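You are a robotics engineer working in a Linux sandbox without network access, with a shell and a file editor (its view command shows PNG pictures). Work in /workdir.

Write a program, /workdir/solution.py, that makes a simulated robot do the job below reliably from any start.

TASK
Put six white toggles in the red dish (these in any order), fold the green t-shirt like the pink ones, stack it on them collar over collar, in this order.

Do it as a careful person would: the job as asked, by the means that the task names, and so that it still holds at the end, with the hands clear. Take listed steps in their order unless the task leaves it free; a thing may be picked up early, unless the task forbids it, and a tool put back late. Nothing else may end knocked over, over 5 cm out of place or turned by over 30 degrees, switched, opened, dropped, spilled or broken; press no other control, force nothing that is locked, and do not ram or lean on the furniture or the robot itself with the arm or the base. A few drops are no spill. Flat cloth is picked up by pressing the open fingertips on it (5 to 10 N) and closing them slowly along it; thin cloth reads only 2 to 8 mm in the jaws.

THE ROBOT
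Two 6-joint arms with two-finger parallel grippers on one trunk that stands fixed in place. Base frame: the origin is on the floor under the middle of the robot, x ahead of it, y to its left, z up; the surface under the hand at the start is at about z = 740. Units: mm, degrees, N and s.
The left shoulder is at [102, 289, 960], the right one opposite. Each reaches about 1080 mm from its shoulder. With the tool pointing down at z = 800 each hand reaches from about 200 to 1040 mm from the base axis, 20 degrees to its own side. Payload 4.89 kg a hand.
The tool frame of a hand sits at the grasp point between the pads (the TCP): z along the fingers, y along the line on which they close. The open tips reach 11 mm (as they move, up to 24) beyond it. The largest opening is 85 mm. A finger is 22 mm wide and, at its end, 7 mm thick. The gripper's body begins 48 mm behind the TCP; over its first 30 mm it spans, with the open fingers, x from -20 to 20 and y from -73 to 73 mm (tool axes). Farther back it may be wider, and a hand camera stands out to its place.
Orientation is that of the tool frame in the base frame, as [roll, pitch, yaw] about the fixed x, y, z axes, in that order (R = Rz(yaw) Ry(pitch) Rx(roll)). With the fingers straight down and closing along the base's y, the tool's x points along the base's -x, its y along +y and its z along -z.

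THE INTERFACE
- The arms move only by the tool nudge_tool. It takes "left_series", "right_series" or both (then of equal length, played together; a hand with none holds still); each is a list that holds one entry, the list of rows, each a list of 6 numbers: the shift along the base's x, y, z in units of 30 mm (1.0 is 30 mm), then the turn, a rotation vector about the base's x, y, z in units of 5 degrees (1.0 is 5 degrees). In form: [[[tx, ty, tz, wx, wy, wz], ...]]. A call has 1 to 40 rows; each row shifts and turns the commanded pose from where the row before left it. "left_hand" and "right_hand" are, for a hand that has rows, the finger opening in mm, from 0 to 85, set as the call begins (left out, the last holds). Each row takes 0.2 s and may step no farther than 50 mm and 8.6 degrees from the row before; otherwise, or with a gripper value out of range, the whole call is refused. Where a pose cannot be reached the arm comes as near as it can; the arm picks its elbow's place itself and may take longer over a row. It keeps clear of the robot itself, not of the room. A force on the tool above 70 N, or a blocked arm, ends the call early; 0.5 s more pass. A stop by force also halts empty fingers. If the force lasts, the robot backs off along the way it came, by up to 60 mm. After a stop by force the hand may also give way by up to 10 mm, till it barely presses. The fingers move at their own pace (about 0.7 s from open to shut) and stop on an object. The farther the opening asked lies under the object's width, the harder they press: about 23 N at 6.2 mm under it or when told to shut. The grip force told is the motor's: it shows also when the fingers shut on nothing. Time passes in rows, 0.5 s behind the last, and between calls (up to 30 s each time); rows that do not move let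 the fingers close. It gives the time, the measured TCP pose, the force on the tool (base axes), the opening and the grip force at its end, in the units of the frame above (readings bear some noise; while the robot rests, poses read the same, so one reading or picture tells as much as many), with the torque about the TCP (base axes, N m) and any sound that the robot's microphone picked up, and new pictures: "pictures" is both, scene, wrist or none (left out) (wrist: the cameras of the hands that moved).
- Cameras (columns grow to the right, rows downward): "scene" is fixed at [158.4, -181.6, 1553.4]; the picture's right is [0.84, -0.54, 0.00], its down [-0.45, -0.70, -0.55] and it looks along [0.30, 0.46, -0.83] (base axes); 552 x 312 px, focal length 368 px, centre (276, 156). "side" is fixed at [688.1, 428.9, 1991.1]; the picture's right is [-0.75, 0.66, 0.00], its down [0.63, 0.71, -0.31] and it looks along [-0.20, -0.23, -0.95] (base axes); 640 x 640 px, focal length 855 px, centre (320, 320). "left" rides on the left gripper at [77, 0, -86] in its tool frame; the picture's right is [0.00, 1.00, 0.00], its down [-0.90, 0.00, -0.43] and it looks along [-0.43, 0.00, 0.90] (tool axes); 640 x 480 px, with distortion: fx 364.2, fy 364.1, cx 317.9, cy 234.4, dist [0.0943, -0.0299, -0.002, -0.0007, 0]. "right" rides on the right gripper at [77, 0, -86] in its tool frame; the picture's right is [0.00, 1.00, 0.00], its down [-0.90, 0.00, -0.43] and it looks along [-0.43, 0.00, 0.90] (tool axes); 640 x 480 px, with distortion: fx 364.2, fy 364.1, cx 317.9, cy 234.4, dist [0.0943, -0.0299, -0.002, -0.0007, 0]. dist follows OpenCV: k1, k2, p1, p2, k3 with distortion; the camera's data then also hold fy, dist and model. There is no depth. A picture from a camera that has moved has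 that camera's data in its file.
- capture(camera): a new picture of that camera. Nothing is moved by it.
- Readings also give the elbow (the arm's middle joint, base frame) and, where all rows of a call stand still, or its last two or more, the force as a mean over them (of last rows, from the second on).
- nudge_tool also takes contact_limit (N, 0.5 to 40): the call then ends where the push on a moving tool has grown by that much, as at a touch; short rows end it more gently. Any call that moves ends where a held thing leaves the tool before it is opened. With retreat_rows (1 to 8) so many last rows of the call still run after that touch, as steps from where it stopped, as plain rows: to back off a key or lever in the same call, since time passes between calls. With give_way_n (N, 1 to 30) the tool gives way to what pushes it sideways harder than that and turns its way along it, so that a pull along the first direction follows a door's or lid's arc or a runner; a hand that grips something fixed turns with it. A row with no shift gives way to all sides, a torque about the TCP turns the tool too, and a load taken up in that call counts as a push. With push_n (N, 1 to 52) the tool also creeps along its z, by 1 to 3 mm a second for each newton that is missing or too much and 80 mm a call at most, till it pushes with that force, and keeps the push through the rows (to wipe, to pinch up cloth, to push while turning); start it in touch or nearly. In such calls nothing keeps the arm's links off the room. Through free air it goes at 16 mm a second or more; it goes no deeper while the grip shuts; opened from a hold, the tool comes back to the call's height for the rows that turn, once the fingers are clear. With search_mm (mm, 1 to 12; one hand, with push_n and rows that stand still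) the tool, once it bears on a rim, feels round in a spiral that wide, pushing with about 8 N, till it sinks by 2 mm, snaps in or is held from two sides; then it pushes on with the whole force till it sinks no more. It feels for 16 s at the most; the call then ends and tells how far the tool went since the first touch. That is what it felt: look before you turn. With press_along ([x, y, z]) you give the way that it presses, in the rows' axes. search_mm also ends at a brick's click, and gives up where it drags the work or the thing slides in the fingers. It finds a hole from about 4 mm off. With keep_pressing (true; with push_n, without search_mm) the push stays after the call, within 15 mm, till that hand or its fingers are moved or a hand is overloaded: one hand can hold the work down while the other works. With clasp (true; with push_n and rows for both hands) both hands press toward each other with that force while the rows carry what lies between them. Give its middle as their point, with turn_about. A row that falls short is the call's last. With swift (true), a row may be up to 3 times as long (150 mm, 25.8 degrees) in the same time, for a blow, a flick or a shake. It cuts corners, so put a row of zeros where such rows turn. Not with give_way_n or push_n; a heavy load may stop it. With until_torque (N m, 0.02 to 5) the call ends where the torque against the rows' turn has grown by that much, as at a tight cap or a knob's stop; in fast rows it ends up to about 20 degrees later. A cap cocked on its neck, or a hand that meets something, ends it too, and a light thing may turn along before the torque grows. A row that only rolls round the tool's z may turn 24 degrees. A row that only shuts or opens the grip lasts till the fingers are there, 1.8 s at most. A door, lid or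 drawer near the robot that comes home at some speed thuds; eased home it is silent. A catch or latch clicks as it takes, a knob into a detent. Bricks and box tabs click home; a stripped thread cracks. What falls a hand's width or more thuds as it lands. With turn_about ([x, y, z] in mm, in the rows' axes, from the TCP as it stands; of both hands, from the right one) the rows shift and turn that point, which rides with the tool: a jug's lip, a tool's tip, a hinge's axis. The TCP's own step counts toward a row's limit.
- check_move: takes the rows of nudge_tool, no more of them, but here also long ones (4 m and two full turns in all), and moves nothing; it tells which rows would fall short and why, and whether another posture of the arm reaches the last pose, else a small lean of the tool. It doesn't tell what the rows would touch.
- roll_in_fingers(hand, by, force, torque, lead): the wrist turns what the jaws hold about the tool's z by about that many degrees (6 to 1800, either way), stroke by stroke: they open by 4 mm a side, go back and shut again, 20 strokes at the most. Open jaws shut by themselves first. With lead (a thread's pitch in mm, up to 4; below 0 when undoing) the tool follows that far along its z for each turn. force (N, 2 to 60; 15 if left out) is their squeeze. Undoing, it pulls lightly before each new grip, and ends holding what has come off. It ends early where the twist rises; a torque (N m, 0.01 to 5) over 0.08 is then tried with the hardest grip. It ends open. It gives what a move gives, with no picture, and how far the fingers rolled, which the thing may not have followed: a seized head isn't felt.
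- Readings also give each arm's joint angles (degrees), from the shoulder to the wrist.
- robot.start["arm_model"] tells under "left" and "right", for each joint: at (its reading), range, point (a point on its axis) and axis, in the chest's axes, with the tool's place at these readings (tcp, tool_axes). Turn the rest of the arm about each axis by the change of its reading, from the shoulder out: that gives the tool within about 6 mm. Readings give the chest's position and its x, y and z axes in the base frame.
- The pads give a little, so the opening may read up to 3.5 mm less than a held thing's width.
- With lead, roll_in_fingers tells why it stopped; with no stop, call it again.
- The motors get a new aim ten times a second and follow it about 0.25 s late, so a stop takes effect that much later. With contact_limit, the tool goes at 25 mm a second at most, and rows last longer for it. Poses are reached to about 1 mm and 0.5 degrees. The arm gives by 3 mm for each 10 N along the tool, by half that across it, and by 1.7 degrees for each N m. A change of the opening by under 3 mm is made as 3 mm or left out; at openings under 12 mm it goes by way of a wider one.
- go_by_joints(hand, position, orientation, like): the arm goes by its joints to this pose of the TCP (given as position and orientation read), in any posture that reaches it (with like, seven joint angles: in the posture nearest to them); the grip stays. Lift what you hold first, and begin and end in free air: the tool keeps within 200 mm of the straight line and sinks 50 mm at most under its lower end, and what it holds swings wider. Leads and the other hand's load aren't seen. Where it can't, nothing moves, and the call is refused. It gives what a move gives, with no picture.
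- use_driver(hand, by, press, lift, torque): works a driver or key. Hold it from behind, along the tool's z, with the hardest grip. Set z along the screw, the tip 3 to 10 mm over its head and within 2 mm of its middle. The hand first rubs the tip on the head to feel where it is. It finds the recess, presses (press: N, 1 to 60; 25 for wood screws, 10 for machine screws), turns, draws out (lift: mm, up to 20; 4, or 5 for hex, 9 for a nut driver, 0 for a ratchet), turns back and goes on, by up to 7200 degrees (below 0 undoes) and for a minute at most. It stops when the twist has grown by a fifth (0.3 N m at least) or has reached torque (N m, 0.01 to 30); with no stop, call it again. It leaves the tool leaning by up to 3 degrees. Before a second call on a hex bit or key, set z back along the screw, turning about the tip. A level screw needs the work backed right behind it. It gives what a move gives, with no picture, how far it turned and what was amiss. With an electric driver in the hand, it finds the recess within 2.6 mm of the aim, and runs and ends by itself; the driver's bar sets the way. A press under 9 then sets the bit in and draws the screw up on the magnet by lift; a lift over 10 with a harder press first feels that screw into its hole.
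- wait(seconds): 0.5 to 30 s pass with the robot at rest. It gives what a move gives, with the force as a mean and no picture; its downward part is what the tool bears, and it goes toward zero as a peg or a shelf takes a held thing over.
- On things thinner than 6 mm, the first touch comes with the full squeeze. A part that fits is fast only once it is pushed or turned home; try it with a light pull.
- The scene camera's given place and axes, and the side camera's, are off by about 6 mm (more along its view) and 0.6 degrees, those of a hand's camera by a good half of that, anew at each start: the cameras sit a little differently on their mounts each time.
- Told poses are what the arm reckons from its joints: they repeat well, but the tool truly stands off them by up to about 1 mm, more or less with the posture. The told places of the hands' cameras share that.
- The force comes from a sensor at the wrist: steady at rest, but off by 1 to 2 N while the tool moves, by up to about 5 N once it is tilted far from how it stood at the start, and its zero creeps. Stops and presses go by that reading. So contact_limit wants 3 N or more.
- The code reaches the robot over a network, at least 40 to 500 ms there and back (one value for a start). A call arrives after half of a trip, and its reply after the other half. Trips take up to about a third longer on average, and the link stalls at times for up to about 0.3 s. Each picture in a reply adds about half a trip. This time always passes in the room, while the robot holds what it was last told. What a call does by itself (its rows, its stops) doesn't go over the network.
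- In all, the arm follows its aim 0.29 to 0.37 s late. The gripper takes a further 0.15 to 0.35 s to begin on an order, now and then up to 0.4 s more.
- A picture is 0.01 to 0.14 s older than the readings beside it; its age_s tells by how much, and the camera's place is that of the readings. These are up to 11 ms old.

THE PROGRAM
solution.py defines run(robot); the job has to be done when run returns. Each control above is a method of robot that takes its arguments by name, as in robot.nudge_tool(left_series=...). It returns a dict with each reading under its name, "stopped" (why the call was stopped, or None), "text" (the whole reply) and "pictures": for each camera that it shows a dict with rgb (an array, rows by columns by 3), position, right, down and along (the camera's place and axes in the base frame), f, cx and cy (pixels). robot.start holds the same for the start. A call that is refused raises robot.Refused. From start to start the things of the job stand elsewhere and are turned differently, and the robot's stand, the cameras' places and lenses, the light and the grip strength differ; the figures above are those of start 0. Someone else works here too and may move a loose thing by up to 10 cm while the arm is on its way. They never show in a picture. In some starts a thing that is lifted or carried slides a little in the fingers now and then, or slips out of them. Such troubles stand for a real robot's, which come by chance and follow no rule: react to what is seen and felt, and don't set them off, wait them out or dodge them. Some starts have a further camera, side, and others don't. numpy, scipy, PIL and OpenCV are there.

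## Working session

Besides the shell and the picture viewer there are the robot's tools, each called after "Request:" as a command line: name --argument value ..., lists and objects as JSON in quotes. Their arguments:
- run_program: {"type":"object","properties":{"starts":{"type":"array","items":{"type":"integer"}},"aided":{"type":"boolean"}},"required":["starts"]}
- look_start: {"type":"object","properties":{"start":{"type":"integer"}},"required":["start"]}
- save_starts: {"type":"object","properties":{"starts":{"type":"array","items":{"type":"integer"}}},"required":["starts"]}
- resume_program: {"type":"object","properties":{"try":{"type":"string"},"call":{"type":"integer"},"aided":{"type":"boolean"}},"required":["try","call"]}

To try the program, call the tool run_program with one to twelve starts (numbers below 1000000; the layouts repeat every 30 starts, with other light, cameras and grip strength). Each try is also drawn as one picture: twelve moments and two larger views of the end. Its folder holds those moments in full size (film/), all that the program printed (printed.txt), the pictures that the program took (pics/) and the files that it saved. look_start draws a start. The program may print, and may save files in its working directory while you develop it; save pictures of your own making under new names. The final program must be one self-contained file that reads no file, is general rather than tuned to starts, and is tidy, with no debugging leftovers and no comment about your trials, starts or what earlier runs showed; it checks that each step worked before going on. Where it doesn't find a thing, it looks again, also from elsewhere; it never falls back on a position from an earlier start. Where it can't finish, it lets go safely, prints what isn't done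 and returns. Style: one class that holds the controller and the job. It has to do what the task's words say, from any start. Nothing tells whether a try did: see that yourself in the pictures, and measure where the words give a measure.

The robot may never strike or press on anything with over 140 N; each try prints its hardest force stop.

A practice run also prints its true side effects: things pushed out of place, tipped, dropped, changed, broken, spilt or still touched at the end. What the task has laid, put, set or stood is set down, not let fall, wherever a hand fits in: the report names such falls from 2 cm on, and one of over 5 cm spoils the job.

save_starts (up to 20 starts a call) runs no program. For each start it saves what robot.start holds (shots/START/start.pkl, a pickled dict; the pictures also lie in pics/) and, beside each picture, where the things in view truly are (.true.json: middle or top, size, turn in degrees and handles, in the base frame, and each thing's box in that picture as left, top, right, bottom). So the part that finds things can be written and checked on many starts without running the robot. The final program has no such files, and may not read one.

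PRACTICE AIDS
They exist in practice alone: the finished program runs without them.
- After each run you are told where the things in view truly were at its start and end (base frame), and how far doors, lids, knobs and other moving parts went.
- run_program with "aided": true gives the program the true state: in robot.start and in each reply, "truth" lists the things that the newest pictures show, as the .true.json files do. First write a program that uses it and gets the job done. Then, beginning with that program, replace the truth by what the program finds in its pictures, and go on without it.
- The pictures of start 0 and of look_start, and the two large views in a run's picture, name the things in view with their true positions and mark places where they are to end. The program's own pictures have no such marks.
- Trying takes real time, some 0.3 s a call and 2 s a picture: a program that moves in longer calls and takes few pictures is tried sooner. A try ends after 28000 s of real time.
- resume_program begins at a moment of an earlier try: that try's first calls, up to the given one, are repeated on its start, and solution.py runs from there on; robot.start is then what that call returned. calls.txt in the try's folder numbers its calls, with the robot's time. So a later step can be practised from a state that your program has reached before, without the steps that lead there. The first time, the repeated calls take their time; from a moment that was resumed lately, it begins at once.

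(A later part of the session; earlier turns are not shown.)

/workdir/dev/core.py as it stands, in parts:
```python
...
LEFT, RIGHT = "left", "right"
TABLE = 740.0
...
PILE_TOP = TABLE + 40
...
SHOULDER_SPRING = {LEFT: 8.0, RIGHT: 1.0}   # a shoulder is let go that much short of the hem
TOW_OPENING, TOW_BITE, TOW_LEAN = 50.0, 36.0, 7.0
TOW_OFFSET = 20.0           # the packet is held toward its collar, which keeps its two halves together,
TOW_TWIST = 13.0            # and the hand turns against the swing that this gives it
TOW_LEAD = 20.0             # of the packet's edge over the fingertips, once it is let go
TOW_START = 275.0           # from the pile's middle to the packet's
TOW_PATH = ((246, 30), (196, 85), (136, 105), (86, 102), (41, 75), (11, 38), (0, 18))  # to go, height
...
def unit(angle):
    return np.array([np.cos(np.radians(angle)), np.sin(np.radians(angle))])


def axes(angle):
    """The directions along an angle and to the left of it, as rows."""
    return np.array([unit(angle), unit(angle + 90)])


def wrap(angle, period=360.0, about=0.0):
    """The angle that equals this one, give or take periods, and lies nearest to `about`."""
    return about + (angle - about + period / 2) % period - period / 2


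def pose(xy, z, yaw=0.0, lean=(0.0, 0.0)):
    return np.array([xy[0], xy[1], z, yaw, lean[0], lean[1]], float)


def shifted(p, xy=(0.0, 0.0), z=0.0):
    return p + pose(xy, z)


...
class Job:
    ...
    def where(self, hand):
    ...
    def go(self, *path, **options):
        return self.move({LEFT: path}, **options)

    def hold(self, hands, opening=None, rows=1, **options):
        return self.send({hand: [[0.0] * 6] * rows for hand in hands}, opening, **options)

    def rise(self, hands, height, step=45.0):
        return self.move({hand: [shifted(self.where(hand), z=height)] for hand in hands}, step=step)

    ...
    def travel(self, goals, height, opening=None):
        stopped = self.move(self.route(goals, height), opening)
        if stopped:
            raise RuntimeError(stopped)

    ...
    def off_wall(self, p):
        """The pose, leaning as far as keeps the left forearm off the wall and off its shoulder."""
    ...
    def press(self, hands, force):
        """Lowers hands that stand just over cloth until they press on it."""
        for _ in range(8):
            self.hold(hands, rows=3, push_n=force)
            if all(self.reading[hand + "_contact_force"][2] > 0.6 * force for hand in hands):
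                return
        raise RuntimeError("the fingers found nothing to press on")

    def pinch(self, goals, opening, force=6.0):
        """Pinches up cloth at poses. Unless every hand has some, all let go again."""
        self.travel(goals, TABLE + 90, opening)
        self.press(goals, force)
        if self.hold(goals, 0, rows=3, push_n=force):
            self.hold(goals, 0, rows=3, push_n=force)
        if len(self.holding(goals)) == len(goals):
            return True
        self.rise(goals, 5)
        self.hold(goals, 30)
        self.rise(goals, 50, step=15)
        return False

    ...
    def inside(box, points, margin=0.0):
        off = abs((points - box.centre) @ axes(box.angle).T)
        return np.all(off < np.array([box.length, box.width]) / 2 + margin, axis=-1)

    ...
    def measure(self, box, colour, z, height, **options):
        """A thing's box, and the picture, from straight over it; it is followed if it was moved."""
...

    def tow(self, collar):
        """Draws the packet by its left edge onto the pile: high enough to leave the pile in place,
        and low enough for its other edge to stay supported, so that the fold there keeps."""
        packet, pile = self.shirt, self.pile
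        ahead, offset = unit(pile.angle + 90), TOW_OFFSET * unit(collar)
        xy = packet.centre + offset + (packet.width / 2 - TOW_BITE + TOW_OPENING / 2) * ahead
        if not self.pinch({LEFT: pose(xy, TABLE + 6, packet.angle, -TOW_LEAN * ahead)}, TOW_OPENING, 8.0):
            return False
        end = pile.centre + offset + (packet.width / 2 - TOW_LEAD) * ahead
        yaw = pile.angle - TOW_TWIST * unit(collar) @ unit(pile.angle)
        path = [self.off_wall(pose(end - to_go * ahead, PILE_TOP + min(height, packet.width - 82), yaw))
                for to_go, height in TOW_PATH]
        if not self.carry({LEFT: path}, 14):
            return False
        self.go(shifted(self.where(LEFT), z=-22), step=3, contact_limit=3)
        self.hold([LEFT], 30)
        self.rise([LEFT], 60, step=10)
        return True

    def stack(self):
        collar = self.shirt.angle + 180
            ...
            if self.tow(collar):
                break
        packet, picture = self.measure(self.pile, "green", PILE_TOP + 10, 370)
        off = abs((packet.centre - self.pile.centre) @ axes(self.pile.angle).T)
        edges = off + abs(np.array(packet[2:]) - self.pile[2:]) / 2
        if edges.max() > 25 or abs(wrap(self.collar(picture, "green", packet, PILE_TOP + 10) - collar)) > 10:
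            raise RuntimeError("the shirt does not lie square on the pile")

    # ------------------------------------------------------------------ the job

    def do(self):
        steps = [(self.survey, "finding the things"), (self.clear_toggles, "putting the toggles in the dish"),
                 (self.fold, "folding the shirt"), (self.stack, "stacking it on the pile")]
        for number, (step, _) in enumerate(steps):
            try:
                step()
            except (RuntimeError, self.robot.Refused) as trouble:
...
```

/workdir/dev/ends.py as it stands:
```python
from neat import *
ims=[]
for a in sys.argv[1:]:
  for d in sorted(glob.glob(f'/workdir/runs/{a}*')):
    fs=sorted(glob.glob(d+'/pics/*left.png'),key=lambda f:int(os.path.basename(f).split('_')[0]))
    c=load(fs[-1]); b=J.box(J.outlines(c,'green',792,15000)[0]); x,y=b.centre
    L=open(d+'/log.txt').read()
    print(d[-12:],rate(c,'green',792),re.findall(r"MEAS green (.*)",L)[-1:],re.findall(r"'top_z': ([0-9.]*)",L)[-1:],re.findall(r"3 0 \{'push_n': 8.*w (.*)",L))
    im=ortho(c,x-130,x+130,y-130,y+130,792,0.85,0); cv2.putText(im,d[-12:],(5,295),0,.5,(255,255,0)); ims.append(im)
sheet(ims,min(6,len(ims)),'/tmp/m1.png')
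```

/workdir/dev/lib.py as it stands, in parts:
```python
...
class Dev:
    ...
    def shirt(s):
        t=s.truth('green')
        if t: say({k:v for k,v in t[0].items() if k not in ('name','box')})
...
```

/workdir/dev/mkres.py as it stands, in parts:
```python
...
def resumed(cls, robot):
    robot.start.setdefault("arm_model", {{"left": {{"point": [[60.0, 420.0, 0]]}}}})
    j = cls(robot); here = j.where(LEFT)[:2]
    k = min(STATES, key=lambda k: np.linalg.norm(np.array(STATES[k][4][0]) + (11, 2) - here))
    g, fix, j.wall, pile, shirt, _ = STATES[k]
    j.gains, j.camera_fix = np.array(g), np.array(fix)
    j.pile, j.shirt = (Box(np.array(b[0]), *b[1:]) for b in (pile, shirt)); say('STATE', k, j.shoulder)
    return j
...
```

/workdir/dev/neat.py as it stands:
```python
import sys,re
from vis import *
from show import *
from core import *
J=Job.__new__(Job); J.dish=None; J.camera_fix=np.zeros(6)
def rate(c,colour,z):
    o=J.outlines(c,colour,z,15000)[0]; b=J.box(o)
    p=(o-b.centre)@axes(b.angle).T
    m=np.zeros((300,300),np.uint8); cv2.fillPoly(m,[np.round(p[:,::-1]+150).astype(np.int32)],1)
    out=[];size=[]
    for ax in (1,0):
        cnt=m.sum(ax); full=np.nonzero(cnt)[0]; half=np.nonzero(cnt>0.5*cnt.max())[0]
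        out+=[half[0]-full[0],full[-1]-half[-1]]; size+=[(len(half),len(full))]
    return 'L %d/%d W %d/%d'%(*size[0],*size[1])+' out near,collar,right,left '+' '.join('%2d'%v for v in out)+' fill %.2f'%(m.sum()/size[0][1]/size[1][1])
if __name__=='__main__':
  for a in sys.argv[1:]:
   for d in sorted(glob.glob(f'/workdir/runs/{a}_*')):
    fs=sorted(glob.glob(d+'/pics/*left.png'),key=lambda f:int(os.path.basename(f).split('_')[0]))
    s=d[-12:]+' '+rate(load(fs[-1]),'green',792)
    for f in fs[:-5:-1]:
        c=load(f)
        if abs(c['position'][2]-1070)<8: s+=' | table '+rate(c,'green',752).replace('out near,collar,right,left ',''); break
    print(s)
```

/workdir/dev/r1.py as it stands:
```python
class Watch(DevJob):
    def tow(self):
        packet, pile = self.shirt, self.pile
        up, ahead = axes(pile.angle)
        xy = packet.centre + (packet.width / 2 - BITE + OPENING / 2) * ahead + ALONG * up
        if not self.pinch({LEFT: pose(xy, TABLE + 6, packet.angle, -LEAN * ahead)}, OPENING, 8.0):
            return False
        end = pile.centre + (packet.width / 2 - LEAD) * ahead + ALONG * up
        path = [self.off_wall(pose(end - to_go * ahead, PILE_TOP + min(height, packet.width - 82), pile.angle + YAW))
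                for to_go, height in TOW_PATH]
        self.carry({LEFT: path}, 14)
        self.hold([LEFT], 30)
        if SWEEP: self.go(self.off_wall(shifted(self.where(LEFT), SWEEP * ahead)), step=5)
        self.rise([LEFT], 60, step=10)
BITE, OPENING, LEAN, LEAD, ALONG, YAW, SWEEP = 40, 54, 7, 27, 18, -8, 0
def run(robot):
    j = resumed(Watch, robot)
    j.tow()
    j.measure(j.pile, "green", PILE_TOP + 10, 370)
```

Request:
resume_program --try "033_start155" --call 147 --aided true

```text
start 155: the program ran to its end; ended at 322 s after 9 calls; force stops 0; side effects: none; picture: runs/034_start155/film.png
truly, at the start (base frame, mm): white toggle middle [535.0, 115.0, 752.0], turned -10.0 degrees; red dish middle [851.0, 336.0, 757.0], turned -162.0 degrees; white toggle middle [665.0, 110.0, 752.0], turned -160.0 degrees; white toggle middle [455.0, 180.0, 752.0], turned -70.0 degrees; white toggle middle [465.0, 50.0, 752.0], turned -125.0 degrees; white toggle middle [595.0, 40.0, 752.0], turned -50.0 degrees; white toggle middle [605.0, 185.0, 752.0], turned -105.0 degrees; green t-shirt middle [595.0, 110.0, 742.0], its own corners (two of the hem, then the upper outer ends) [[390.0, -41.0, 742.0], [390.0, 260.0, 743.0], [696.0, 340.0, 743.0], [696.0, -120.0, 743.0]], the middle of its top edge [775.0, 110.0, 742.0], 100% lying open; brown mailer left inner wall middle [505.0, -201.0, 741.0], turned to 0.0 degrees (shut 90.0, open 0.0); folded pink t-shirt middle [508.0, 454.0, 770.0], turned -92.0 degrees; brown mailer left wall top middle [505.0, -235.0, 741.0], turned to 0.0 degrees (shut 90.0, open 0.0); brown mailer left back ear middle [592.0, -280.0, 741.0], turned to 0.0 degrees (shut 90.0, open 0.0); brown mailer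 left lid wing middle [680.0, -290.0, 741.0], turned to 0.0 degrees (shut 90.0, open 0.0); folded pink t-shirt middle [502.0, 447.0, 750.0], turned -95.0 degrees; brown mailer left outer wall middle [505.0, -270.0, 741.0], turned to -0.0 degrees (shut 90.0, open 0.0); brown mailer left front ear middle [418.0, -280.0, 741.0], turned to -0.0 degrees (shut 90.0, open 0.0)
truly, at the end (base frame, mm): white toggle middle [814.0, 298.0, 753.0], turned 16.0 degrees; red dish middle [850.0, 336.0, 757.0], turned -162.0 degrees; white toggle middle [801.0, 348.0, 753.0], turned 18.0 degrees; white toggle middle [898.0, 328.0, 753.0], turned 22.0 degrees; white toggle middle [885.0, 375.0, 753.0], turned 21.0 degrees; white toggle middle [857.0, 312.0, 753.0], turned 19.0 degrees; white toggle middle [844.0, 358.0, 753.0], turned 19.0 degrees; green t-shirt middle [504.0, 454.0, 793.0], its own corners (two of the hem, then the upper outer ends) [[593.0, 498.0, 791.0], [598.0, 434.0, 791.0], [516.0, 498.0, 788.0], [521.0, 417.0, 797.0]], the middle of its top edge [591.0, 450.0, 789.0], 27% lying open; folded pink t-shirt middle [508.0, 454.0, 770.0], turned -92.0 degrees; folded pink t-shirt middle [502.0, 447.0, 750.0], turned -95.0 degrees; brown mailer left front ear middle [418.0, -280.0, 741.0], turned to -0.0 degrees (shut 90.0, open 0.0); brown mailer front wall middle [417.0, -390.0, 741.0], turned to 0.0 degrees (shut 90.0, open 0.0); brown mailer middle [505.0, -390.0, 741.0], turned -90.0 degrees; brown mailer left outer wall middle [505.0, -270.0, 741.0], turned to -0.0 degrees (shut 90.0, open 0.0); brown mailer left wall top middle [505.0, -235.0, 741.0], turned to 0.0 degrees (shut 90.0, open 0.0); brown mailer left inner wall middle [505.0, -201.0, 741.0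], turned to 0.0 degrees (shut 90.0, open 0.0)
truly, parts that move: brown mailer left inner wall turns from 90 (shut) to 0 (open) degrees: 0 at the start, 0 to 0 on the way, 0 at the end; brown mailer left wall top turns from 90 (shut) to 0 (open) degrees: 0 at the start, 0 to 0 on the way, 0 at the end; brown mailer left back ear turns from 90 (shut) to 0 (open) degrees: 0 at the start, 0 to 0 on the way, 0 at the end; brown mailer left lid wing turns from 90 (shut) to 0 (open) degrees: 0 at the start, 0 to 0 on the way, 0 at the end; brown mailer left outer wall turns from 90 (shut) to 0 (open) degrees: -0 at the start, -0 to -0 on the way, -0 at the end; brown mailer left front ear turns from 90 (shut) to 0 (open) degrees: -0 at the start, -0 to -0 on the way, -0 at the end; brown mailer front wall turns from 90 (shut) to 0 (open) degrees: 0 at the start, 0 to 0 on the way, 0 at the end; brown mailer back wall turns from 90 (shut) to 0 (open) degrees: -0 at the start, -0 to -0 on the way, -0 at the end
```

```bash
cd /workdir/dev; python mkres.py r1.py "SWEEP=18;LEAD=30"
```

```text
(no output)
```

Request:
resume_program --try "033_start155" --call 147 --aided true

```text
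start 155: the program ran to its end; ended at 323 s after 10 calls; force stops 0; side effects: none; picture: runs/035_start155/film.png
truly, at the start (base frame, mm): white toggle middle [535.0, 115.0, 752.0], turned -10.0 degrees; red dish middle [851.0, 336.0, 757.0], turned -162.0 degrees; white toggle middle [665.0, 110.0, 752.0], turned -160.0 degrees; white toggle middle [455.0, 180.0, 752.0], turned -70.0 degrees; white toggle middle [465.0, 50.0, 752.0], turned -125.0 degrees; white toggle middle [595.0, 40.0, 752.0], turned -50.0 degrees; white toggle middle [605.0, 185.0, 752.0], turned -105.0 degrees; green t-shirt middle [595.0, 110.0, 742.0], its own corners (two of the hem, then the upper outer ends) [[390.0, -41.0, 742.0], [390.0, 260.0, 743.0], [696.0, 340.0, 743.0], [696.0, -120.0, 743.0]], the middle of its top edge [775.0, 110.0, 742.0], 100% lying open; brown mailer left inner wall middle [505.0, -201.0, 741.0], turned to 0.0 degrees (shut 90.0, open 0.0); folded pink t-shirt middle [508.0, 454.0, 770.0], turned -92.0 degrees; brown mailer left wall top middle [505.0, -235.0, 741.0], turned to 0.0 degrees (shut 90.0, open 0.0); brown mailer left back ear middle [592.0, -280.0, 741.0], turned to 0.0 degrees (shut 90.0, open 0.0); brown mailer left lid wing middle [680.0, -290.0, 741.0], turned to 0.0 degrees (shut 90.0, open 0.0); folded pink t-shirt middle [502.0, 447.0, 750.0], turned -95.0 degrees; brown mailer left outer wall middle [505.0, -270.0, 741.0], turned to -0.0 degrees (shut 90.0, open 0.0); brown mailer left front ear middle [418.0, -280.0, 741.0], turned to -0.0 degrees (shut 90.0, open 0.0)
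truly, at the end (base frame, mm): white toggle middle [814.0, 298.0, 753.0], turned 16.0 degrees; red dish middle [850.0, 336.0, 757.0], turned -162.0 degrees; white toggle middle [801.0, 348.0, 753.0], turned 18.0 degrees; white toggle middle [898.0, 328.0, 753.0], turned 22.0 degrees; white toggle middle [885.0, 375.0, 753.0], turned 21.0 degrees; white toggle middle [857.0, 312.0, 753.0], turned 19.0 degrees; white toggle middle [844.0, 358.0, 753.0], turned 19.0 degrees; green t-shirt middle [504.0, 461.0, 793.0], its own corners (two of the hem, then the upper outer ends) [[593.0, 508.0, 791.0], [599.0, 443.0, 791.0], [516.0, 506.0, 788.0], [523.0, 425.0, 797.0]], the middle of its top edge [590.0, 462.0, 788.0], 26% lying open; folded pink t-shirt middle [510.0, 463.0, 770.0], turned -91.0 degrees; folded pink t-shirt middle [504.0, 456.0, 750.0], turned -93.0 degrees; brown mailer left front ear middle [418.0, -280.0, 741.0], turned to -0.0 degrees (shut 90.0, open 0.0); brown mailer front wall middle [417.0, -390.0, 741.0], turned to 0.0 degrees (shut 90.0, open 0.0); brown mailer middle [505.0, -390.0, 741.0], turned -90.0 degrees; brown mailer left outer wall middle [505.0, -270.0, 741.0], turned to -0.0 degrees (shut 90.0, open 0.0); brown mailer left wall top middle [505.0, -235.0, 741.0], turned to 0.0 degrees (shut 90.0, open 0.0); brown mailer left inner wall middle [505.0, -201.0, 741.0], turned to 0.0 degrees (shut 90.0, open 0.0)
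truly, parts that move: brown mailer left inner wall turns from 90 (shut) to 0 (open) degrees: 0 at the start, 0 to 0 on the way, 0 at the end; brown mailer left wall top turns from 90 (shut) to 0 (open) degrees: 0 at the start, 0 to 0 on the way, 0 at the end; brown mailer left back ear turns from 90 (shut) to 0 (open) degrees: 0 at the start, 0 to 0 on the way, 0 at the end; brown mailer left lid wing turns from 90 (shut) to 0 (open) degrees: 0 at the start, 0 to 0 on the way, 0 at the end; brown mailer left outer wall turns from 90 (shut) to 0 (open) degrees: -0 at the start, -0 to -0 on the way, -0 at the end; brown mailer left front ear turns from 90 (shut) to 0 (open) degrees: -0 at the start, -0 to -0 on the way, -0 at the end; brown mailer front wall turns from 90 (shut) to 0 (open) degrees: 0 at the start, 0 to 0 on the way, 0 at the end; brown mailer right front ear turns from 90 (shut) to 0 (open) degrees: -0 at the start, -0 to -0 on the way, -0 at the end
```

Request:
resume_program --try "033_start150" --call 152 --aided true

```text
start 150: the program ran to its end; ended at 369 s after 10 calls; force stops 0; side effects: none; picture: runs/036_start150/film.png
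truly, at the start (base frame, mm): white toggle middle [515.0, 110.0, 752.0], turned -160.0 degrees; red dish middle [621.0, 434.0, 757.0], turned -89.0 degrees; white toggle middle [445.0, 40.0, 752.0], turned -50.0 degrees; white toggle middle [309.0, 50.0, 752.0], turned -131.0 degrees; white toggle middle [301.0, 175.0, 752.0], turned -87.0 degrees; white toggle middle [464.0, 182.0, 752.0], turned -108.0 degrees; white toggle middle [385.0, 115.0, 752.0], turned -10.0 degrees; green t-shirt middle [445.0, 110.0, 742.0], its own corners (two of the hem, then the upper outer ends) [[240.0, -41.0, 742.0], [240.0, 261.0, 743.0], [546.0, 340.0, 743.0], [546.0, -120.0, 743.0]], the middle of its top edge [625.0, 110.0, 742.0], 100% lying open; folded pink t-shirt middle [353.0, 443.0, 770.0], turned -82.0 degrees; folded pink t-shirt middle [348.0, 439.0, 750.0], turned -84.0 degrees; brown mailer left lid wing middle [530.0, -290.0, 741.0], turned to 0.0 degrees (shut 90.0, open 0.0); brown mailer left back ear middle [442.0, -280.0, 741.0], turned to 0.0 degrees (shut 90.0, open 0.0)
truly, at the end (base frame, mm): white toggle middle [645.0, 476.0, 753.0], turned -85.0 degrees; red dish middle [621.0, 434.0, 757.0], turned -89.0 degrees; white toggle middle [647.0, 388.0, 753.0], turned -86.0 degrees; white toggle middle [596.0, 476.0, 753.0], turned -85.0 degrees; white toggle middle [597.0, 387.0, 753.0], turned -86.0 degrees; white toggle middle [648.0, 435.0, 753.0], turned -88.0 degrees; white toggle middle [594.0, 434.0, 753.0], turned -87.0 degrees; green t-shirt middle [347.0, 443.0, 793.0], its own corners (two of the hem, then the upper outer ends) [[428.0, 484.0, 790.0], [435.0, 424.0, 792.0], [367.0, 470.0, 792.0], [377.0, 409.0, 801.0]], the middle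 of its top edge [435.0, 466.0, 788.0], 28% lying open; folded pink t-shirt middle [353.0, 444.0, 770.0], turned -82.0 degrees; folded pink t-shirt middle [348.0, 439.0, 750.0], turned -84.0 degrees; brown mailer left back ear middle [442.0, -280.0, 741.0], turned to 0.0 degrees (shut 90.0, open 0.0); brown mailer back wall middle [443.0, -390.0, 741.0], turned to -0.0 degrees (shut 90.0, open 0.0); brown mailer middle [355.0, -390.0, 741.0], turned -90.0 degrees; brown mailer left outer wall middle [355.0, -270.0, 741.0], turned to -0.0 degrees (shut 90.0, open 0.0); brown mailer left wall top middle [355.0, -235.0, 741.0], turned to 0.0 degrees (shut 90.0, open 0.0); brown mailer left lid wing middle [530.0, -290.0, 741.0], turned to 0.0 degrees (shut 90.0, open 0.0)
truly, parts that move: brown mailer left lid wing turns from 90 (shut) to 0 (open) degrees: 0 at the start, 0 to 0 on the way, 0 at the end; brown mailer left back ear turns from 90 (shut) to 0 (open) degrees: 0 at the start, 0 to 0 on the way, 0 at the end; brown mailer lid turns from 90 (shut) to 0 (open) degrees: -0 at the start, -0 to -0 on the way, -0 at the end; brown mailer tuck flap turns from 90 (shut) to 0 (open) degrees: -0 at the start, -0 to -0 on the way, -0 at the end; brown mailer back wall turns from 90 (shut) to 0 (open) degrees: -0 at the start, -0 to -0 on the way, -0 at the end; brown mailer left outer wall turns from 90 (shut) to 0 (open) degrees: -0 at the start, -0 to -0 on the way, -0 at the end; brown mailer left wall top turns from 90 (shut) to 0 (open) degrees: 0 at the start, 0 to 0 on the way, 0 at the end
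```

```bash
cd /workdir/dev; python ends.py 033_start155 034 035 033_start150 036; grep STATE ../runs/03[456]*/log.txt
```

```text
033_start155 L 183/189 W 173/178 out near,collar,right,left  4  2  2  3 fill 0.94 ['[[508.1, 458.9], -3.0, 187.5, 175.8]'] [] ['6.5 23.9 ']
034_start155 L 183/190 W 171/175 out near,collar,right,left  4  3  2  2 fill 0.94 ['[[509.3, 450.7], -0.2, 187.0, 173.8]'] ['820.0'] ['7.6 9.4 ']
035_start155 L 183/189 W 173/177 out near,collar,right,left  4  2  2  2 fill 0.93 ['[[510.0, 457.6], 1.5, 186.1, 174.6]'] ['820.0'] ['7.6 9.5 ']
033_start150 L 181/192 W 171/184 out near,collar,right,left  4  7  5  8 fill 0.88 ['[[350.2, 449.9], 6.0, 187.1, 181.5]'] [] ['6.4 29.7 ']
036_start150 L 182/193 W 177/188 out near,collar,right,left  3  8  4  7 fill 0.90 ['[[352.1, 443.8], 8.8, 188.6, 186.1]'] ['819.0'] ['6.4 29.6 ']
../runs/034_start155/log.txt:STATE 155 [60.0, 420.0]
../runs/035_start155/log.txt:STATE 155 [60.0, 420.0]
../runs/036_start150/log.txt:STATE 150 [60.0, 420.0]
```

View /tmp/m1.png

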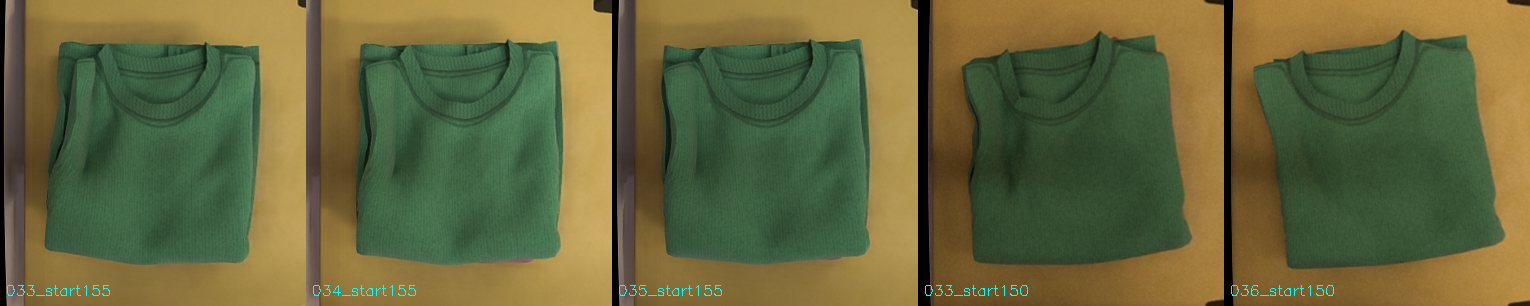

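```bash
cd /workdir/dev; sed -i 's/if SWEEP: self.go(self.off_wall(shifted(self.where(LEFT), SWEEP \* ahead)), step=5)/if SWEEP: self.go(shifted(self.where(LEFT), z=UP), self.off_wall(shifted(self.where(LEFT), SWEEP * ahead, UP)), step=5)/' r1.py; python mkres.py r1.py "SWEEP=26;LEAD=30;UP=7"
```

```text
(no output)
```

Request:
resume_program --try "033_start150" --call 152 --aided true

```text
start 150: the program ran to its end; ended at 371 s after 10 calls; force stops 0; side effects: none; picture: runs/037_start150/film.png
truly, at the start (base frame, mm): white toggle middle [515.0, 110.0, 752.0], turned -160.0 degrees; red dish middle [621.0, 434.0, 757.0], turned -89.0 degrees; white toggle middle [445.0, 40.0, 752.0], turned -50.0 degrees; white toggle middle [309.0, 50.0, 752.0], turned -131.0 degrees; white toggle middle [301.0, 175.0, 752.0], turned -87.0 degrees; white toggle middle [464.0, 182.0, 752.0], turned -108.0 degrees; white toggle middle [385.0, 115.0, 752.0], turned -10.0 degrees; green t-shirt middle [445.0, 110.0, 742.0], its own corners (two of the hem, then the upper outer ends) [[240.0, -41.0, 742.0], [240.0, 261.0, 743.0], [546.0, 340.0, 743.0], [546.0, -120.0, 743.0]], the middle of its top edge [625.0, 110.0, 742.0], 100% lying open; folded pink t-shirt middle [353.0, 443.0, 770.0], turned -82.0 degrees; folded pink t-shirt middle [348.0, 439.0, 750.0], turned -84.0 degrees; brown mailer left lid wing middle [530.0, -290.0, 741.0], turned to 0.0 degrees (shut 90.0, open 0.0); brown mailer left back ear middle [442.0, -280.0, 741.0], turned to 0.0 degrees (shut 90.0, open 0.0)
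truly, at the end (base frame, mm): white toggle middle [645.0, 476.0, 753.0], turned -85.0 degrees; red dish middle [621.0, 434.0, 757.0], turned -89.0 degrees; white toggle middle [647.0, 388.0, 753.0], turned -86.0 degrees; white toggle middle [596.0, 476.0, 753.0], turned -85.0 degrees; white toggle middle [597.0, 387.0, 753.0], turned -86.0 degrees; white toggle middle [648.0, 435.0, 753.0], turned -88.0 degrees; white toggle middle [594.0, 434.0, 753.0], turned -87.0 degrees; green t-shirt middle [346.0, 443.0, 793.0], its own corners (two of the hem, then the upper outer ends) [[427.0, 485.0, 790.0], [435.0, 424.0, 792.0], [366.0, 469.0, 794.0], [377.0, 407.0, 801.0]], the middle of its top edge [435.0, 464.0, 788.0], 28% lying open; folded pink t-shirt middle [352.0, 451.0, 770.0], turned -82.0 degrees; folded pink t-shirt middle [348.0, 441.0, 750.0], turned -84.0 degrees; brown mailer left back ear middle [442.0, -280.0, 741.0], turned to 0.0 degrees (shut 90.0, open 0.0); brown mailer back wall middle [443.0, -390.0, 741.0], turned to -0.0 degrees (shut 90.0, open 0.0); brown mailer middle [355.0, -390.0, 741.0], turned -90.0 degrees; brown mailer left outer wall middle [355.0, -270.0, 741.0], turned to -0.0 degrees (shut 90.0, open 0.0); brown mailer left wall top middle [355.0, -235.0, 741.0], turned to 0.0 degrees (shut 90.0, open 0.0); brown mailer left lid wing middle [530.0, -290.0, 741.0], turned to 0.0 degrees (shut 90.0, open 0.0)
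truly, parts that move: brown mailer left lid wing turns from 90 (shut) to 0 (open) degrees: 0 at the start, 0 to 0 on the way, 0 at the end; brown mailer left back ear turns from 90 (shut) to 0 (open) degrees: 0 at the start, 0 to 0 on the way, 0 at the end; brown mailer back wall turns from 90 (shut) to 0 (open) degrees: -0 at the start, -0 to -0 on the way, -0 at the end; brown mailer left outer wall turns from 90 (shut) to 0 (open) degrees: -0 at the start, -0 to -0 on the way, -0 at the end; brown mailer left wall top turns from 90 (shut) to 0 (open) degrees: 0 at the start, 0 to 0 on the way, 0 at the end; brown mailer lid turns from 90 (shut) to 0 (open) degrees: -0 at the start, -0 to -0 on the way, -0 at the end; brown mailer left inner wall turns from 90 (shut) to 0 (open) degrees: 0 at the start, 0 to 0 on the way, 0 at the end
```

Request:
resume_program --try "033_start155" --call 147 --aided true

```text
start 155: the program ran to its end; ended at 324 s after 10 calls; force stops 0; side effects: none; picture: runs/038_start155/film.png
truly, at the start (base frame, mm): white toggle middle [535.0, 115.0, 752.0], turned -10.0 degrees; red dish middle [851.0, 336.0, 757.0], turned -162.0 degrees; white toggle middle [665.0, 110.0, 752.0], turned -160.0 degrees; white toggle middle [455.0, 180.0, 752.0], turned -70.0 degrees; white toggle middle [465.0, 50.0, 752.0], turned -125.0 degrees; white toggle middle [595.0, 40.0, 752.0], turned -50.0 degrees; white toggle middle [605.0, 185.0, 752.0], turned -105.0 degrees; green t-shirt middle [595.0, 110.0, 742.0], its own corners (two of the hem, then the upper outer ends) [[390.0, -41.0, 742.0], [390.0, 260.0, 743.0], [696.0, 340.0, 743.0], [696.0, -120.0, 743.0]], the middle of its top edge [775.0, 110.0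, 742.0], 100% lying open; brown mailer left inner wall middle [505.0, -201.0, 741.0], turned to 0.0 degrees (shut 90.0, open 0.0); folded pink t-shirt middle [508.0, 454.0, 770.0], turned -92.0 degrees; brown mailer left wall top middle [505.0, -235.0, 741.0], turned to 0.0 degrees (shut 90.0, open 0.0); brown mailer left back ear middle [592.0, -280.0, 741.0], turned to 0.0 degrees (shut 90.0, open 0.0); brown mailer left lid wing middle [680.0, -290.0, 741.0], turned to 0.0 degrees (shut 90.0, open 0.0); folded pink t-shirt middle [502.0, 447.0, 750.0], turned -95.0 degrees; brown mailer left outer wall middle [505.0, -270.0, 741.0], turned to -0.0 degrees (shut 90.0, open 0.0); brown mailer left front ear middle [418.0, -280.0, 741.0], turned to -0.0 degrees (shut 90.0, open 0.0)
truly, at the end (base frame, mm): white toggle middle [814.0, 298.0, 753.0], turned 16.0 degrees; red dish middle [850.0, 336.0, 757.0], turned -162.0 degrees; white toggle middle [801.0, 348.0, 753.0], turned 18.0 degrees; white toggle middle [898.0, 328.0, 753.0], turned 22.0 degrees; white toggle middle [885.0, 375.0, 753.0], turned 21.0 degrees; white toggle middle [857.0, 312.0, 753.0], turned 19.0 degrees; white toggle middle [844.0, 358.0, 753.0], turned 19.0 degrees; green t-shirt middle [503.0, 453.0, 793.0], its own corners (two of the hem, then the upper outer ends) [[593.0, 501.0, 790.0], [597.0, 430.0, 791.0], [516.0, 498.0, 789.0], [520.0, 416.0, 796.0]], the middle of its top edge [589.0, 452.0, 788.0], 27% lying open; folded pink t-shirt middle [508.0, 454.0, 770.0], turned -92.0 degrees; folded pink t-shirt middle [502.0, 447.0, 750.0], turned -95.0 degrees; brown mailer left front ear middle [418.0, -280.0, 741.0], turned to -0.0 degrees (shut 90.0, open 0.0); brown mailer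 front wall middle [417.0, -390.0, 741.0], turned to 0.0 degrees (shut 90.0, open 0.0); brown mailer middle [505.0, -390.0, 741.0], turned -90.0 degrees; brown mailer left outer wall middle [505.0, -270.0, 741.0], turned to -0.0 degrees (shut 90.0, open 0.0); brown mailer left wall top middle [505.0, -235.0, 741.0], turned to 0.0 degrees (shut 90.0, open 0.0); brown mailer left inner wall middle [505.0, -201.0, 741.0], turned to 0.0 degrees (shut 90.0, open 0.0)
truly, parts that move: brown mailer left inner wall turns from 90 (shut) to 0 (open) degrees: 0 at the start, 0 to 0 on the way, 0 at the end; brown mailer left wall top turns from 90 (shut) to 0 (open) degrees: 0 at the start, 0 to 0 on the way, 0 at the end; brown mailer left back ear turns from 90 (shut) to 0 (open) degrees: 0 at the start, 0 to 0 on the way, 0 at the end; brown mailer left lid wing turns from 90 (shut) to 0 (open) degrees: 0 at the start, 0 to 0 on the way, 0 at the end; brown mailer left outer wall turns from 90 (shut) to 0 (open) degrees: -0 at the start, -0 to -0 on the way, -0 at the end; brown mailer left front ear turns from 90 (shut) to 0 (open) degrees: -0 at the start, -0 to -0 on the way, -0 at the end; brown mailer front wall turns from 90 (shut) to 0 (open) degrees: 0 at the start, 0 to 0 on the way, 0 at the end; brown mailer right front ear turns from 90 (shut) to 0 (open) degrees: -0 at the start, -0 to -0 on the way, -0 at the end
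```

```bash
cd /workdir/dev; python ends.py 037 038; grep -E "^  " ../runs/03[578]*/log.txt | cut -c9-130 | grep -v push_n
```

```text
037_start150 L 181/193 W 181/189 out near,collar,right,left  3  9  2  6 fill 0.90 ['[[351.0, 443.3], 8.2, 188.5, 188.2]'] ['817.0'] ['6.4 29.9 ']
038_start155 L 182/188 W 177/181 out near,collar,right,left  3  3  1  3 fill 0.94 ['[[508.7, 450.5], 0.8, 185.0, 180.4]'] ['819.0'] ['7.6 9.5 ']
035_start155/log.txt:  302.3 7 54  l [520.0, 251.1, 746.7, -1.7, -0.3, -7.0] F 1.0 w 54.0 0.2 
035_start155/log.txt:  313.5 30 None  l [526.3, 508.4, 795.7, -10.9, -0.0, 22.2] F 1.4 w 7.2 9.8 
035_start155/log.txt:  315.0 1 30  l [526.2, 508.6, 795.3, -10.9, -0.0, 22.2] F 2.5 w 30.4 0.1 
035_start155/log.txt:  316.5 4 None  l [527.5, 526.4, 796.1, -10.9, -0.2, 26.2] F 4.2 w 30.4 0.1 
035_start155/log.txt:  318.4 6 None  l [527.4, 526.7, 854.8, -11.0, -0.2, 26.4] F -0.4 w 30.4 0.0 
035_start155/log.txt:  322.9 14 85.0  l [507.3, 421.7, 985.5, -89.9, -0.1, 12.7] F -0.1 w 85.2 0.1 
037_start150/log.txt:  344.5 7 54  l [400.5, 248.6, 746.6, 9.0, 0.9, -7.1] F 0.9 w 54.4 0.2 
037_start150/log.txt:  358.3 30 None  l [360.5, 504.3, 795.1, 0.1, -0.1, 10.1] F 1.9 w 6.4 29.5 
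037_start150/log.txt:  360.3 1 30  l [360.5, 504.3, 795.3, 0.1, -0.0, 10.1] F 1.3 w 30.0 0.2 
037_start150/log.txt:  363.0 8 None  l [356.4, 529.5, 802.4, -0.0, -0.2, 15.0] F -0.3 w 30.4 0.0 
037_start150/log.txt:  365.3 6 None  l [356.6, 530.0, 862.2, -0.0, -0.2, 15.1] F 0.2 w 30.4 0.1 
037_start150/log.txt:  370.0 14 85.0  l [352.1, 412.6, 984.7, -89.9, -0.0, 13.0] F 0.6 w 84.8 0.1 
038_start155/log.txt:  302.3 7 54  l [520.0, 251.1, 746.7, -1.7, -0.3, -7.0] F 1.0 w 54.0 0.2 
038_start155/log.txt:  313.5 30 None  l [526.3, 508.4, 795.7, -10.9, -0.0, 22.2] F 1.4 w 7.2 9.8 
038_start155/log.txt:  315.0 1 30  l [526.2, 508.6, 795.3, -10.9, -0.0, 22.2] F 2.5 w 30.4 0.1 
038_start155/log.txt:  317.3 8 None  l [528.3, 535.0, 802.3, -10.9, 0.0, 28.2] F 0.2 w 30.4 0.3 
038_start155/log.txt:  319.2 6 None  l [527.9, 534.8, 861.8, -11.0, 0.1, 28.2] F -0.4 w 30.4 0.1 
038_start155/log.txt:  323.7 14 85.0  l [506.7, 422.2, 985.6, -89.7, 0.0, 13.3] F 0.0 w 85.2 0.0 
```

View /tmp/m1.png

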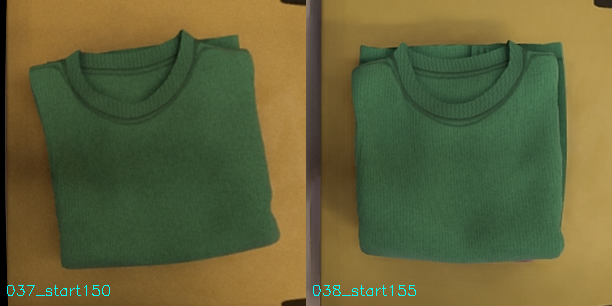

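```bash
cd /workdir/dev; python - <<'E'
s=open('core.py').read()
def rep(a,b):
    global s
    assert s.count(a)==1,(s.count(a),a)
    s=s.replace(a,b)
rep("= 50.0, 36.0, 7.0","= 54.0, 40.0, 7.0")
rep("TOW_OFFSET = 20.0","TOW_OFFSET = 18.0")
rep("TOW_TWIST = 13.0 ","TOW_TWIST = 9.0  ")
rep("TOW_LEAD = 20.0             # of the packet's edge over the fingertips, once it is let go\n",
    "TOW_LEAD = 28.0             # of the packet's edge over the fingertips, once it is let go\nTOW_SWEEP = 23.0            # the stroke that lays that edge flat\n")
rep('''        self.go(shifted(self.where(LEFT), z=-22), step=3, contact_limit=3)
        self.hold([LEFT], 30)
        self.rise([LEFT], 60, step=10)
''','''        self.hold([LEFT], 30)
        over = shifted(self.where(LEFT), z=7)
        self.go(over, self.off_wall(shifted(over, TOW_SWEEP * ahead)), step=5)
        self.rise([LEFT], 60, step=10)
''')
open('core.py','w').write(s)
E
for d in /workdir/runs/023* /workdir/runs/033*; do echo -n "$(basename $d | cut -c10-):$(grep -c ^TOG $d/log.txt) "; done; echo; d=/workdir/runs/033_start162; grep -E "^TOG" $d/log.txt | cut -c1-200 | head -9;  sed -n '/^DISH/,$p' $d/log.txt | head -16 | cut -c1-140; cat /workdir/runs/0[23]3*/log.txt | grep -E "contact_limit': 4" | grep -oE "w [0-9.]+" | sort | uniq -c | tr '\n' ' '
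```

```text
121:15 122:15 123:15 126:15 127:15 128:15 130:15 131:15 135:15 137:15 150:15 154:15 155:15 159:15 162:15 163:15 164:15 166:15 
TOG [([484.0, 183.0], -143), ([351.0, 200.0], 146), ([432.0, 260.0], 88), ([558.0, 259.0], 111), ([497.0, 335.0], 165), ([406.0, 441.0], -155)]
TOG [([565.0, 253.0], 110), ([501.0, 329.0], 166), ([491.0, 177.0], -144), ([439.0, 254.0], 87), ([410.0, 434.0], -155), ([360.0, 193.0], 145)]
TOG [([565.0, 259.0], 110), ([501.0, 335.0], 166), ([491.0, 184.0], -142), ([439.0, 260.0], 88), ([411.0, 439.0], -152), ([359.0, 200.0], 144)]
TOG [([504.0, 333.0], 163), ([412.0, 440.0], -156)]
TOG [([565.0, 259.0], 110), ([501.0, 335.0], 166), ([491.0, 184.0], -141), ([439.0, 260.0], 88), ([361.0, 199.0], 145)]
TOG [([497.0, 188.0], -174), ([503.0, 334.0], 165), ([439.0, 261.0], 87)]
TOG [([565.0, 259.0], 111), ([491.0, 184.0], -144), ([439.0, 260.0], 86), ([360.0, 199.0], 146)]
TOG [([491.0, 184.0], -135), ([564.0, 260.0], 110), ([439.0, 264.0], 89)]
TOG [([492.0, 185.0], -143), ([439.0, 260.0], 88), ([360.0, 200.0], 145)]
DISH [[699.3, 634.3], -13.5, 159.7, 130.2] 0
  18.4 14 85.0  l [485.6, 251.3, 1135.4, -0.0, -12.7, 0.2] F -0.6 w 85.1 0.1 
TOG [([565.0, 259.0], 110), ([501.0, 335.0], 166), ([491.0, 184.0], -142), ([439.0, 260.0], 88), ([411.0, 439.0], -152), ([359.0, 200.0], 14
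  23.0 14 50  l [410.5, 438.1, 810.3, 28.1, 0.0, -0.1] F 0.3 w 50.3 0.1 
TOG [([504.0, 333.0], 163), ([412.0, 440.0], -156)]
  24.3 1 None  l [411.8, 440.0, 772.7, 24.2, 0.0, -0.1] F 0.7 w 50.3 0.1 
  26.3 6 None {'contact_limit': 6} l [412.2, 439.3, 744.8, 24.2, 0.0, -0.1] F 0.8 w 50.3 0.1 
  28.0 1 0  l [412.1, 439.3, 744.7, 24.3, -0.0, 0.1] F 1.4 w 28.9 43.2 
  31.0 11 None  l [654.2, 619.6, 789.5, 76.7, -0.1, 4.9] F 0.2 w 28.9 42.7 
  34.3 9 None {'contact_limit': 4} l [654.6, 619.6, 749.2, 76.5, -0.1, 4.8] F 1.7 w 28.9 43.4 TOUCH
  35.7 1 35.9  l [654.6, 619.6, 749.2, 76.5, -0.1, 4.8] F 0.8 w 35.5 0.1 
  36.9 2 None  l [654.5, 614.8, 803.9, 76.6, -0.0, 4.9] F -0.6 w 35.5 0.3 
  43.1 27 85.0  l [700.0, 604.0, 915.8, -90.1, 0.1, 13.0] F -0.5 w 85.1 0.1 
DISH [[699.3, 634.2], -13.5, 159.8, 130.3] 1
  47.1 14 85.0  l [485.4, 251.6, 1135.2, -0.2, -13.0, 0.1] F -0.7 w 85.1 0.1 
TOG [([565.0, 259.0], 110), ([501.0, 335.0], 166), ([491.0, 184.0], -141), ([439.0, 260.0], 88), ([361.0, 199.0], 145)]
      1 w 28.5      70 w 28.8      36 w 28.9       1 w 29.2 
```

```bash
cd /workdir/dev; python - <<'E'
s=open('core.py').read()
def rep(a,b):
    global s
    assert s.count(a)==1,(s.count(a),a)
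    s=s.replace(a,b)
rep("        self.travel(goals, TABLE + 90, opening)\n        self.press(goals, force)","        self.travel(goals, max(goal[2] for goal in goals.values()) + 85, opening)\n        self.press(goals, force)")
i=s.index("    def tow(self"); j=s.index("    # ------------------------------------------------------------------ the job")
s=s[:i]+'''    def tow(self, collar, width):
        """Draws the packet by its left edge onto the pile: high enough to leave the pile in place,
        and low enough for its other edge to stay supported, so that the fold there keeps."""
        packet, pile = self.shirt, self.pile
        ahead, offset = unit(pile.angle + 90), TOW_OFFSET * unit(collar)
        xy = packet.centre + offset + (packet.width / 2 - TOW_BITE + TOW_OPENING / 2) * ahead
        level = PILE_TOP if self.inside(pile, xy, TOW_OPENING) else TABLE
        if not self.pinch({LEFT: self.off_wall(pose(xy, level + 6, packet.angle, -TOW_LEAN * ahead))}, TOW_OPENING, 8.0):
            return
        end = pile.centre + offset + (width / 2 - TOW_LEAD) * ahead
        yaw = pile.angle - TOW_TWIST * unit(collar) @ unit(pile.angle)
        path = [self.off_wall(pose(end - to_go * ahead, PILE_TOP + min(height, width - 82), yaw))
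                for to_go, height in TOW_PATH if level == TABLE or to_go < max((end - xy) @ ahead, 20)]
        if self.carry({LEFT: path}, 14):
            self.hold([LEFT], 30)
            over = shifted(self.where(LEFT), z=7)
            self.go(over, self.off_wall(shifted(over, TOW_SWEEP * ahead)), step=5)
            self.rise([LEFT], 60, step=10)

    def stack(self):
        collar, to_go = self.shirt.angle + 180, np.inf
        for _ in range(4):
            if to_go > self.pile.width + 40:
                collar = self.line_up(collar)
                width = self.shirt.width
            self.tow(collar, width)
            self.shirt, picture = self.measure(self.pile, "green", PILE_TOP + 10, 370)
            off = axes(self.pile.angle) @ (self.pile.centre - self.shirt.centre)
            to_go = off[1]
            if to_go < 18:
                break
        edges = abs(off) + abs(np.subtract(self.shirt[2:], self.pile[2:])) / 2
        if edges.max() > 25 or abs(wrap(self.collar(picture, "green", self.shirt, PILE_TOP + 10) - collar)) > 10:
            raise RuntimeError("the shirt does not lie square on the pile")

'''+s[j:]
open('core.py','w').write(s)
E
cat > r2.py <<'E'
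class Watch(DevJob):
    first = True
    def line_up(self, collar):
        if self.first: return self.pile.angle
        return super().line_up(collar)
    def carry(self, paths, step):
        if self.first:
            self.first = False
            super().carry({LEFT: paths[LEFT][:SLIP]}, step); self.hold([LEFT], 20); self.rise([LEFT], 40); return []
        return super().carry(paths, step)
def run(robot):
    j = resumed(Watch, robot)
    try: j.stack()
    except Exception: print(traceback.format_exc())
E
python mkres.py r2.py "SLIP=3"
```

```text
(no output)
```

Request:
resume_program --try "033_start150" --call 152

```text
start 150: the program ran to its end; ended at 451 s after 44 calls; force stops 0; side effects: none; picture: runs/039_start150/film.png
truly, at the start (base frame, mm): white toggle middle [515.0, 110.0, 752.0], turned -160.0 degrees; red dish middle [621.0, 434.0, 757.0], turned -89.0 degrees; white toggle middle [445.0, 40.0, 752.0], turned -50.0 degrees; white toggle middle [309.0, 50.0, 752.0], turned -131.0 degrees; white toggle middle [301.0, 175.0, 752.0], turned -87.0 degrees; white toggle middle [464.0, 182.0, 752.0], turned -108.0 degrees; white toggle middle [385.0, 115.0, 752.0], turned -10.0 degrees; green t-shirt middle [445.0, 110.0, 742.0], its own corners (two of the hem, then the upper outer ends) [[240.0, -41.0, 742.0], [240.0, 261.0, 743.0], [546.0, 340.0, 743.0], [546.0, -120.0, 743.0]], the middle of its top edge [625.0, 110.0, 742.0], 100% lying open; folded pink t-shirt middle [353.0, 443.0, 770.0], turned -82.0 degrees; folded pink t-shirt middle [348.0, 439.0, 750.0], turned -84.0 degrees; brown mailer left lid wing middle [530.0, -290.0, 741.0], turned to 0.0 degrees (shut 90.0, open 0.0); brown mailer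 left back ear middle [442.0, -280.0, 741.0], turned to 0.0 degrees (shut 90.0, open 0.0)
truly, at the end (base frame, mm): white toggle middle [645.0, 476.0, 753.0], turned -85.0 degrees; red dish middle [621.0, 434.0, 757.0], turned -89.0 degrees; white toggle middle [647.0, 388.0, 753.0], turned -86.0 degrees; white toggle middle [596.0, 476.0, 753.0], turned -85.0 degrees; white toggle middle [597.0, 387.0, 753.0], turned -86.0 degrees; white toggle middle [648.0, 435.0, 753.0], turned -88.0 degrees; white toggle middle [594.0, 434.0, 753.0], turned -87.0 degrees; green t-shirt middle [358.0, 411.0, 787.0], its own corners (two of the hem, then the upper outer ends) [[460.0, 425.0, 795.0], [451.0, 366.0, 768.0], [390.0, 411.0, 789.0], [395.0, 409.0, 795.0]], the middle of its top edge [419.0, 487.0, 790.0], 30% lying open; folded pink t-shirt middle [352.0, 452.0, 770.0], turned -79.0 degrees; folded pink t-shirt middle [348.0, 447.0, 750.0], turned -81.0 degrees; brown mailer left back ear middle [442.0, -280.0, 741.0], turned to 0.0 degrees (shut 90.0, open 0.0); brown mailer back wall middle [443.0, -390.0, 741.0], turned to -0.0 degrees (shut 90.0, open 0.0); brown mailer middle [355.0, -390.0, 741.0], turned -90.0 degrees; brown mailer left outer wall middle [355.0, -270.0, 741.0], turned to -0.0 degrees (shut 90.0, open 0.0); brown mailer left wall top middle [355.0, -235.0, 741.0], turned to 0.0 degrees (shut 90.0, open 0.0); brown mailer left lid wing middle [530.0, -290.0, 741.0], turned to 0.0 degrees (shut 90.0, open 0.0)
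truly, parts that move: brown mailer left lid wing turns from 90 (shut) to 0 (open) degrees: 0 at the start, 0 to 0 on the way, 0 at the end; brown mailer left back ear turns from 90 (shut) to 0 (open) degrees: 0 at the start, 0 to 0 on the way, 0 at the end; brown mailer back wall turns from 90 (shut) to 0 (open) degrees: -0 at the start, -0 to -0 on the way, -0 at the end; brown mailer left outer wall turns from 90 (shut) to 0 (open) degrees: -0 at the start, -0 to -0 on the way, -0 at the end; brown mailer left wall top turns from 90 (shut) to 0 (open) degrees: 0 at the start, 0 to 0 on the way, 0 at the end; brown mailer lid turns from 90 (shut) to 0 (open) degrees: -0 at the start, -0 to -0 on the way, -0 at the end; brown mailer left inner wall turns from 90 (shut) to 0 (open) degrees: 0 at the start, 0 to 0 on the way, 0 at the end
Traceback (most recent call last):
  File "solution.py", line 801, in run
    try: j.stack()
         ~~~~~~~^^
  File "solution.py", line 727, in stack
    raise RuntimeError("the shirt does not lie square on the pile")
RuntimeError: the shirt does not lie square on the pile
```

```bash
cd /workdir/dev; python mkres.py r2.py "SLIP=5"
```

```text
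(no output)
```

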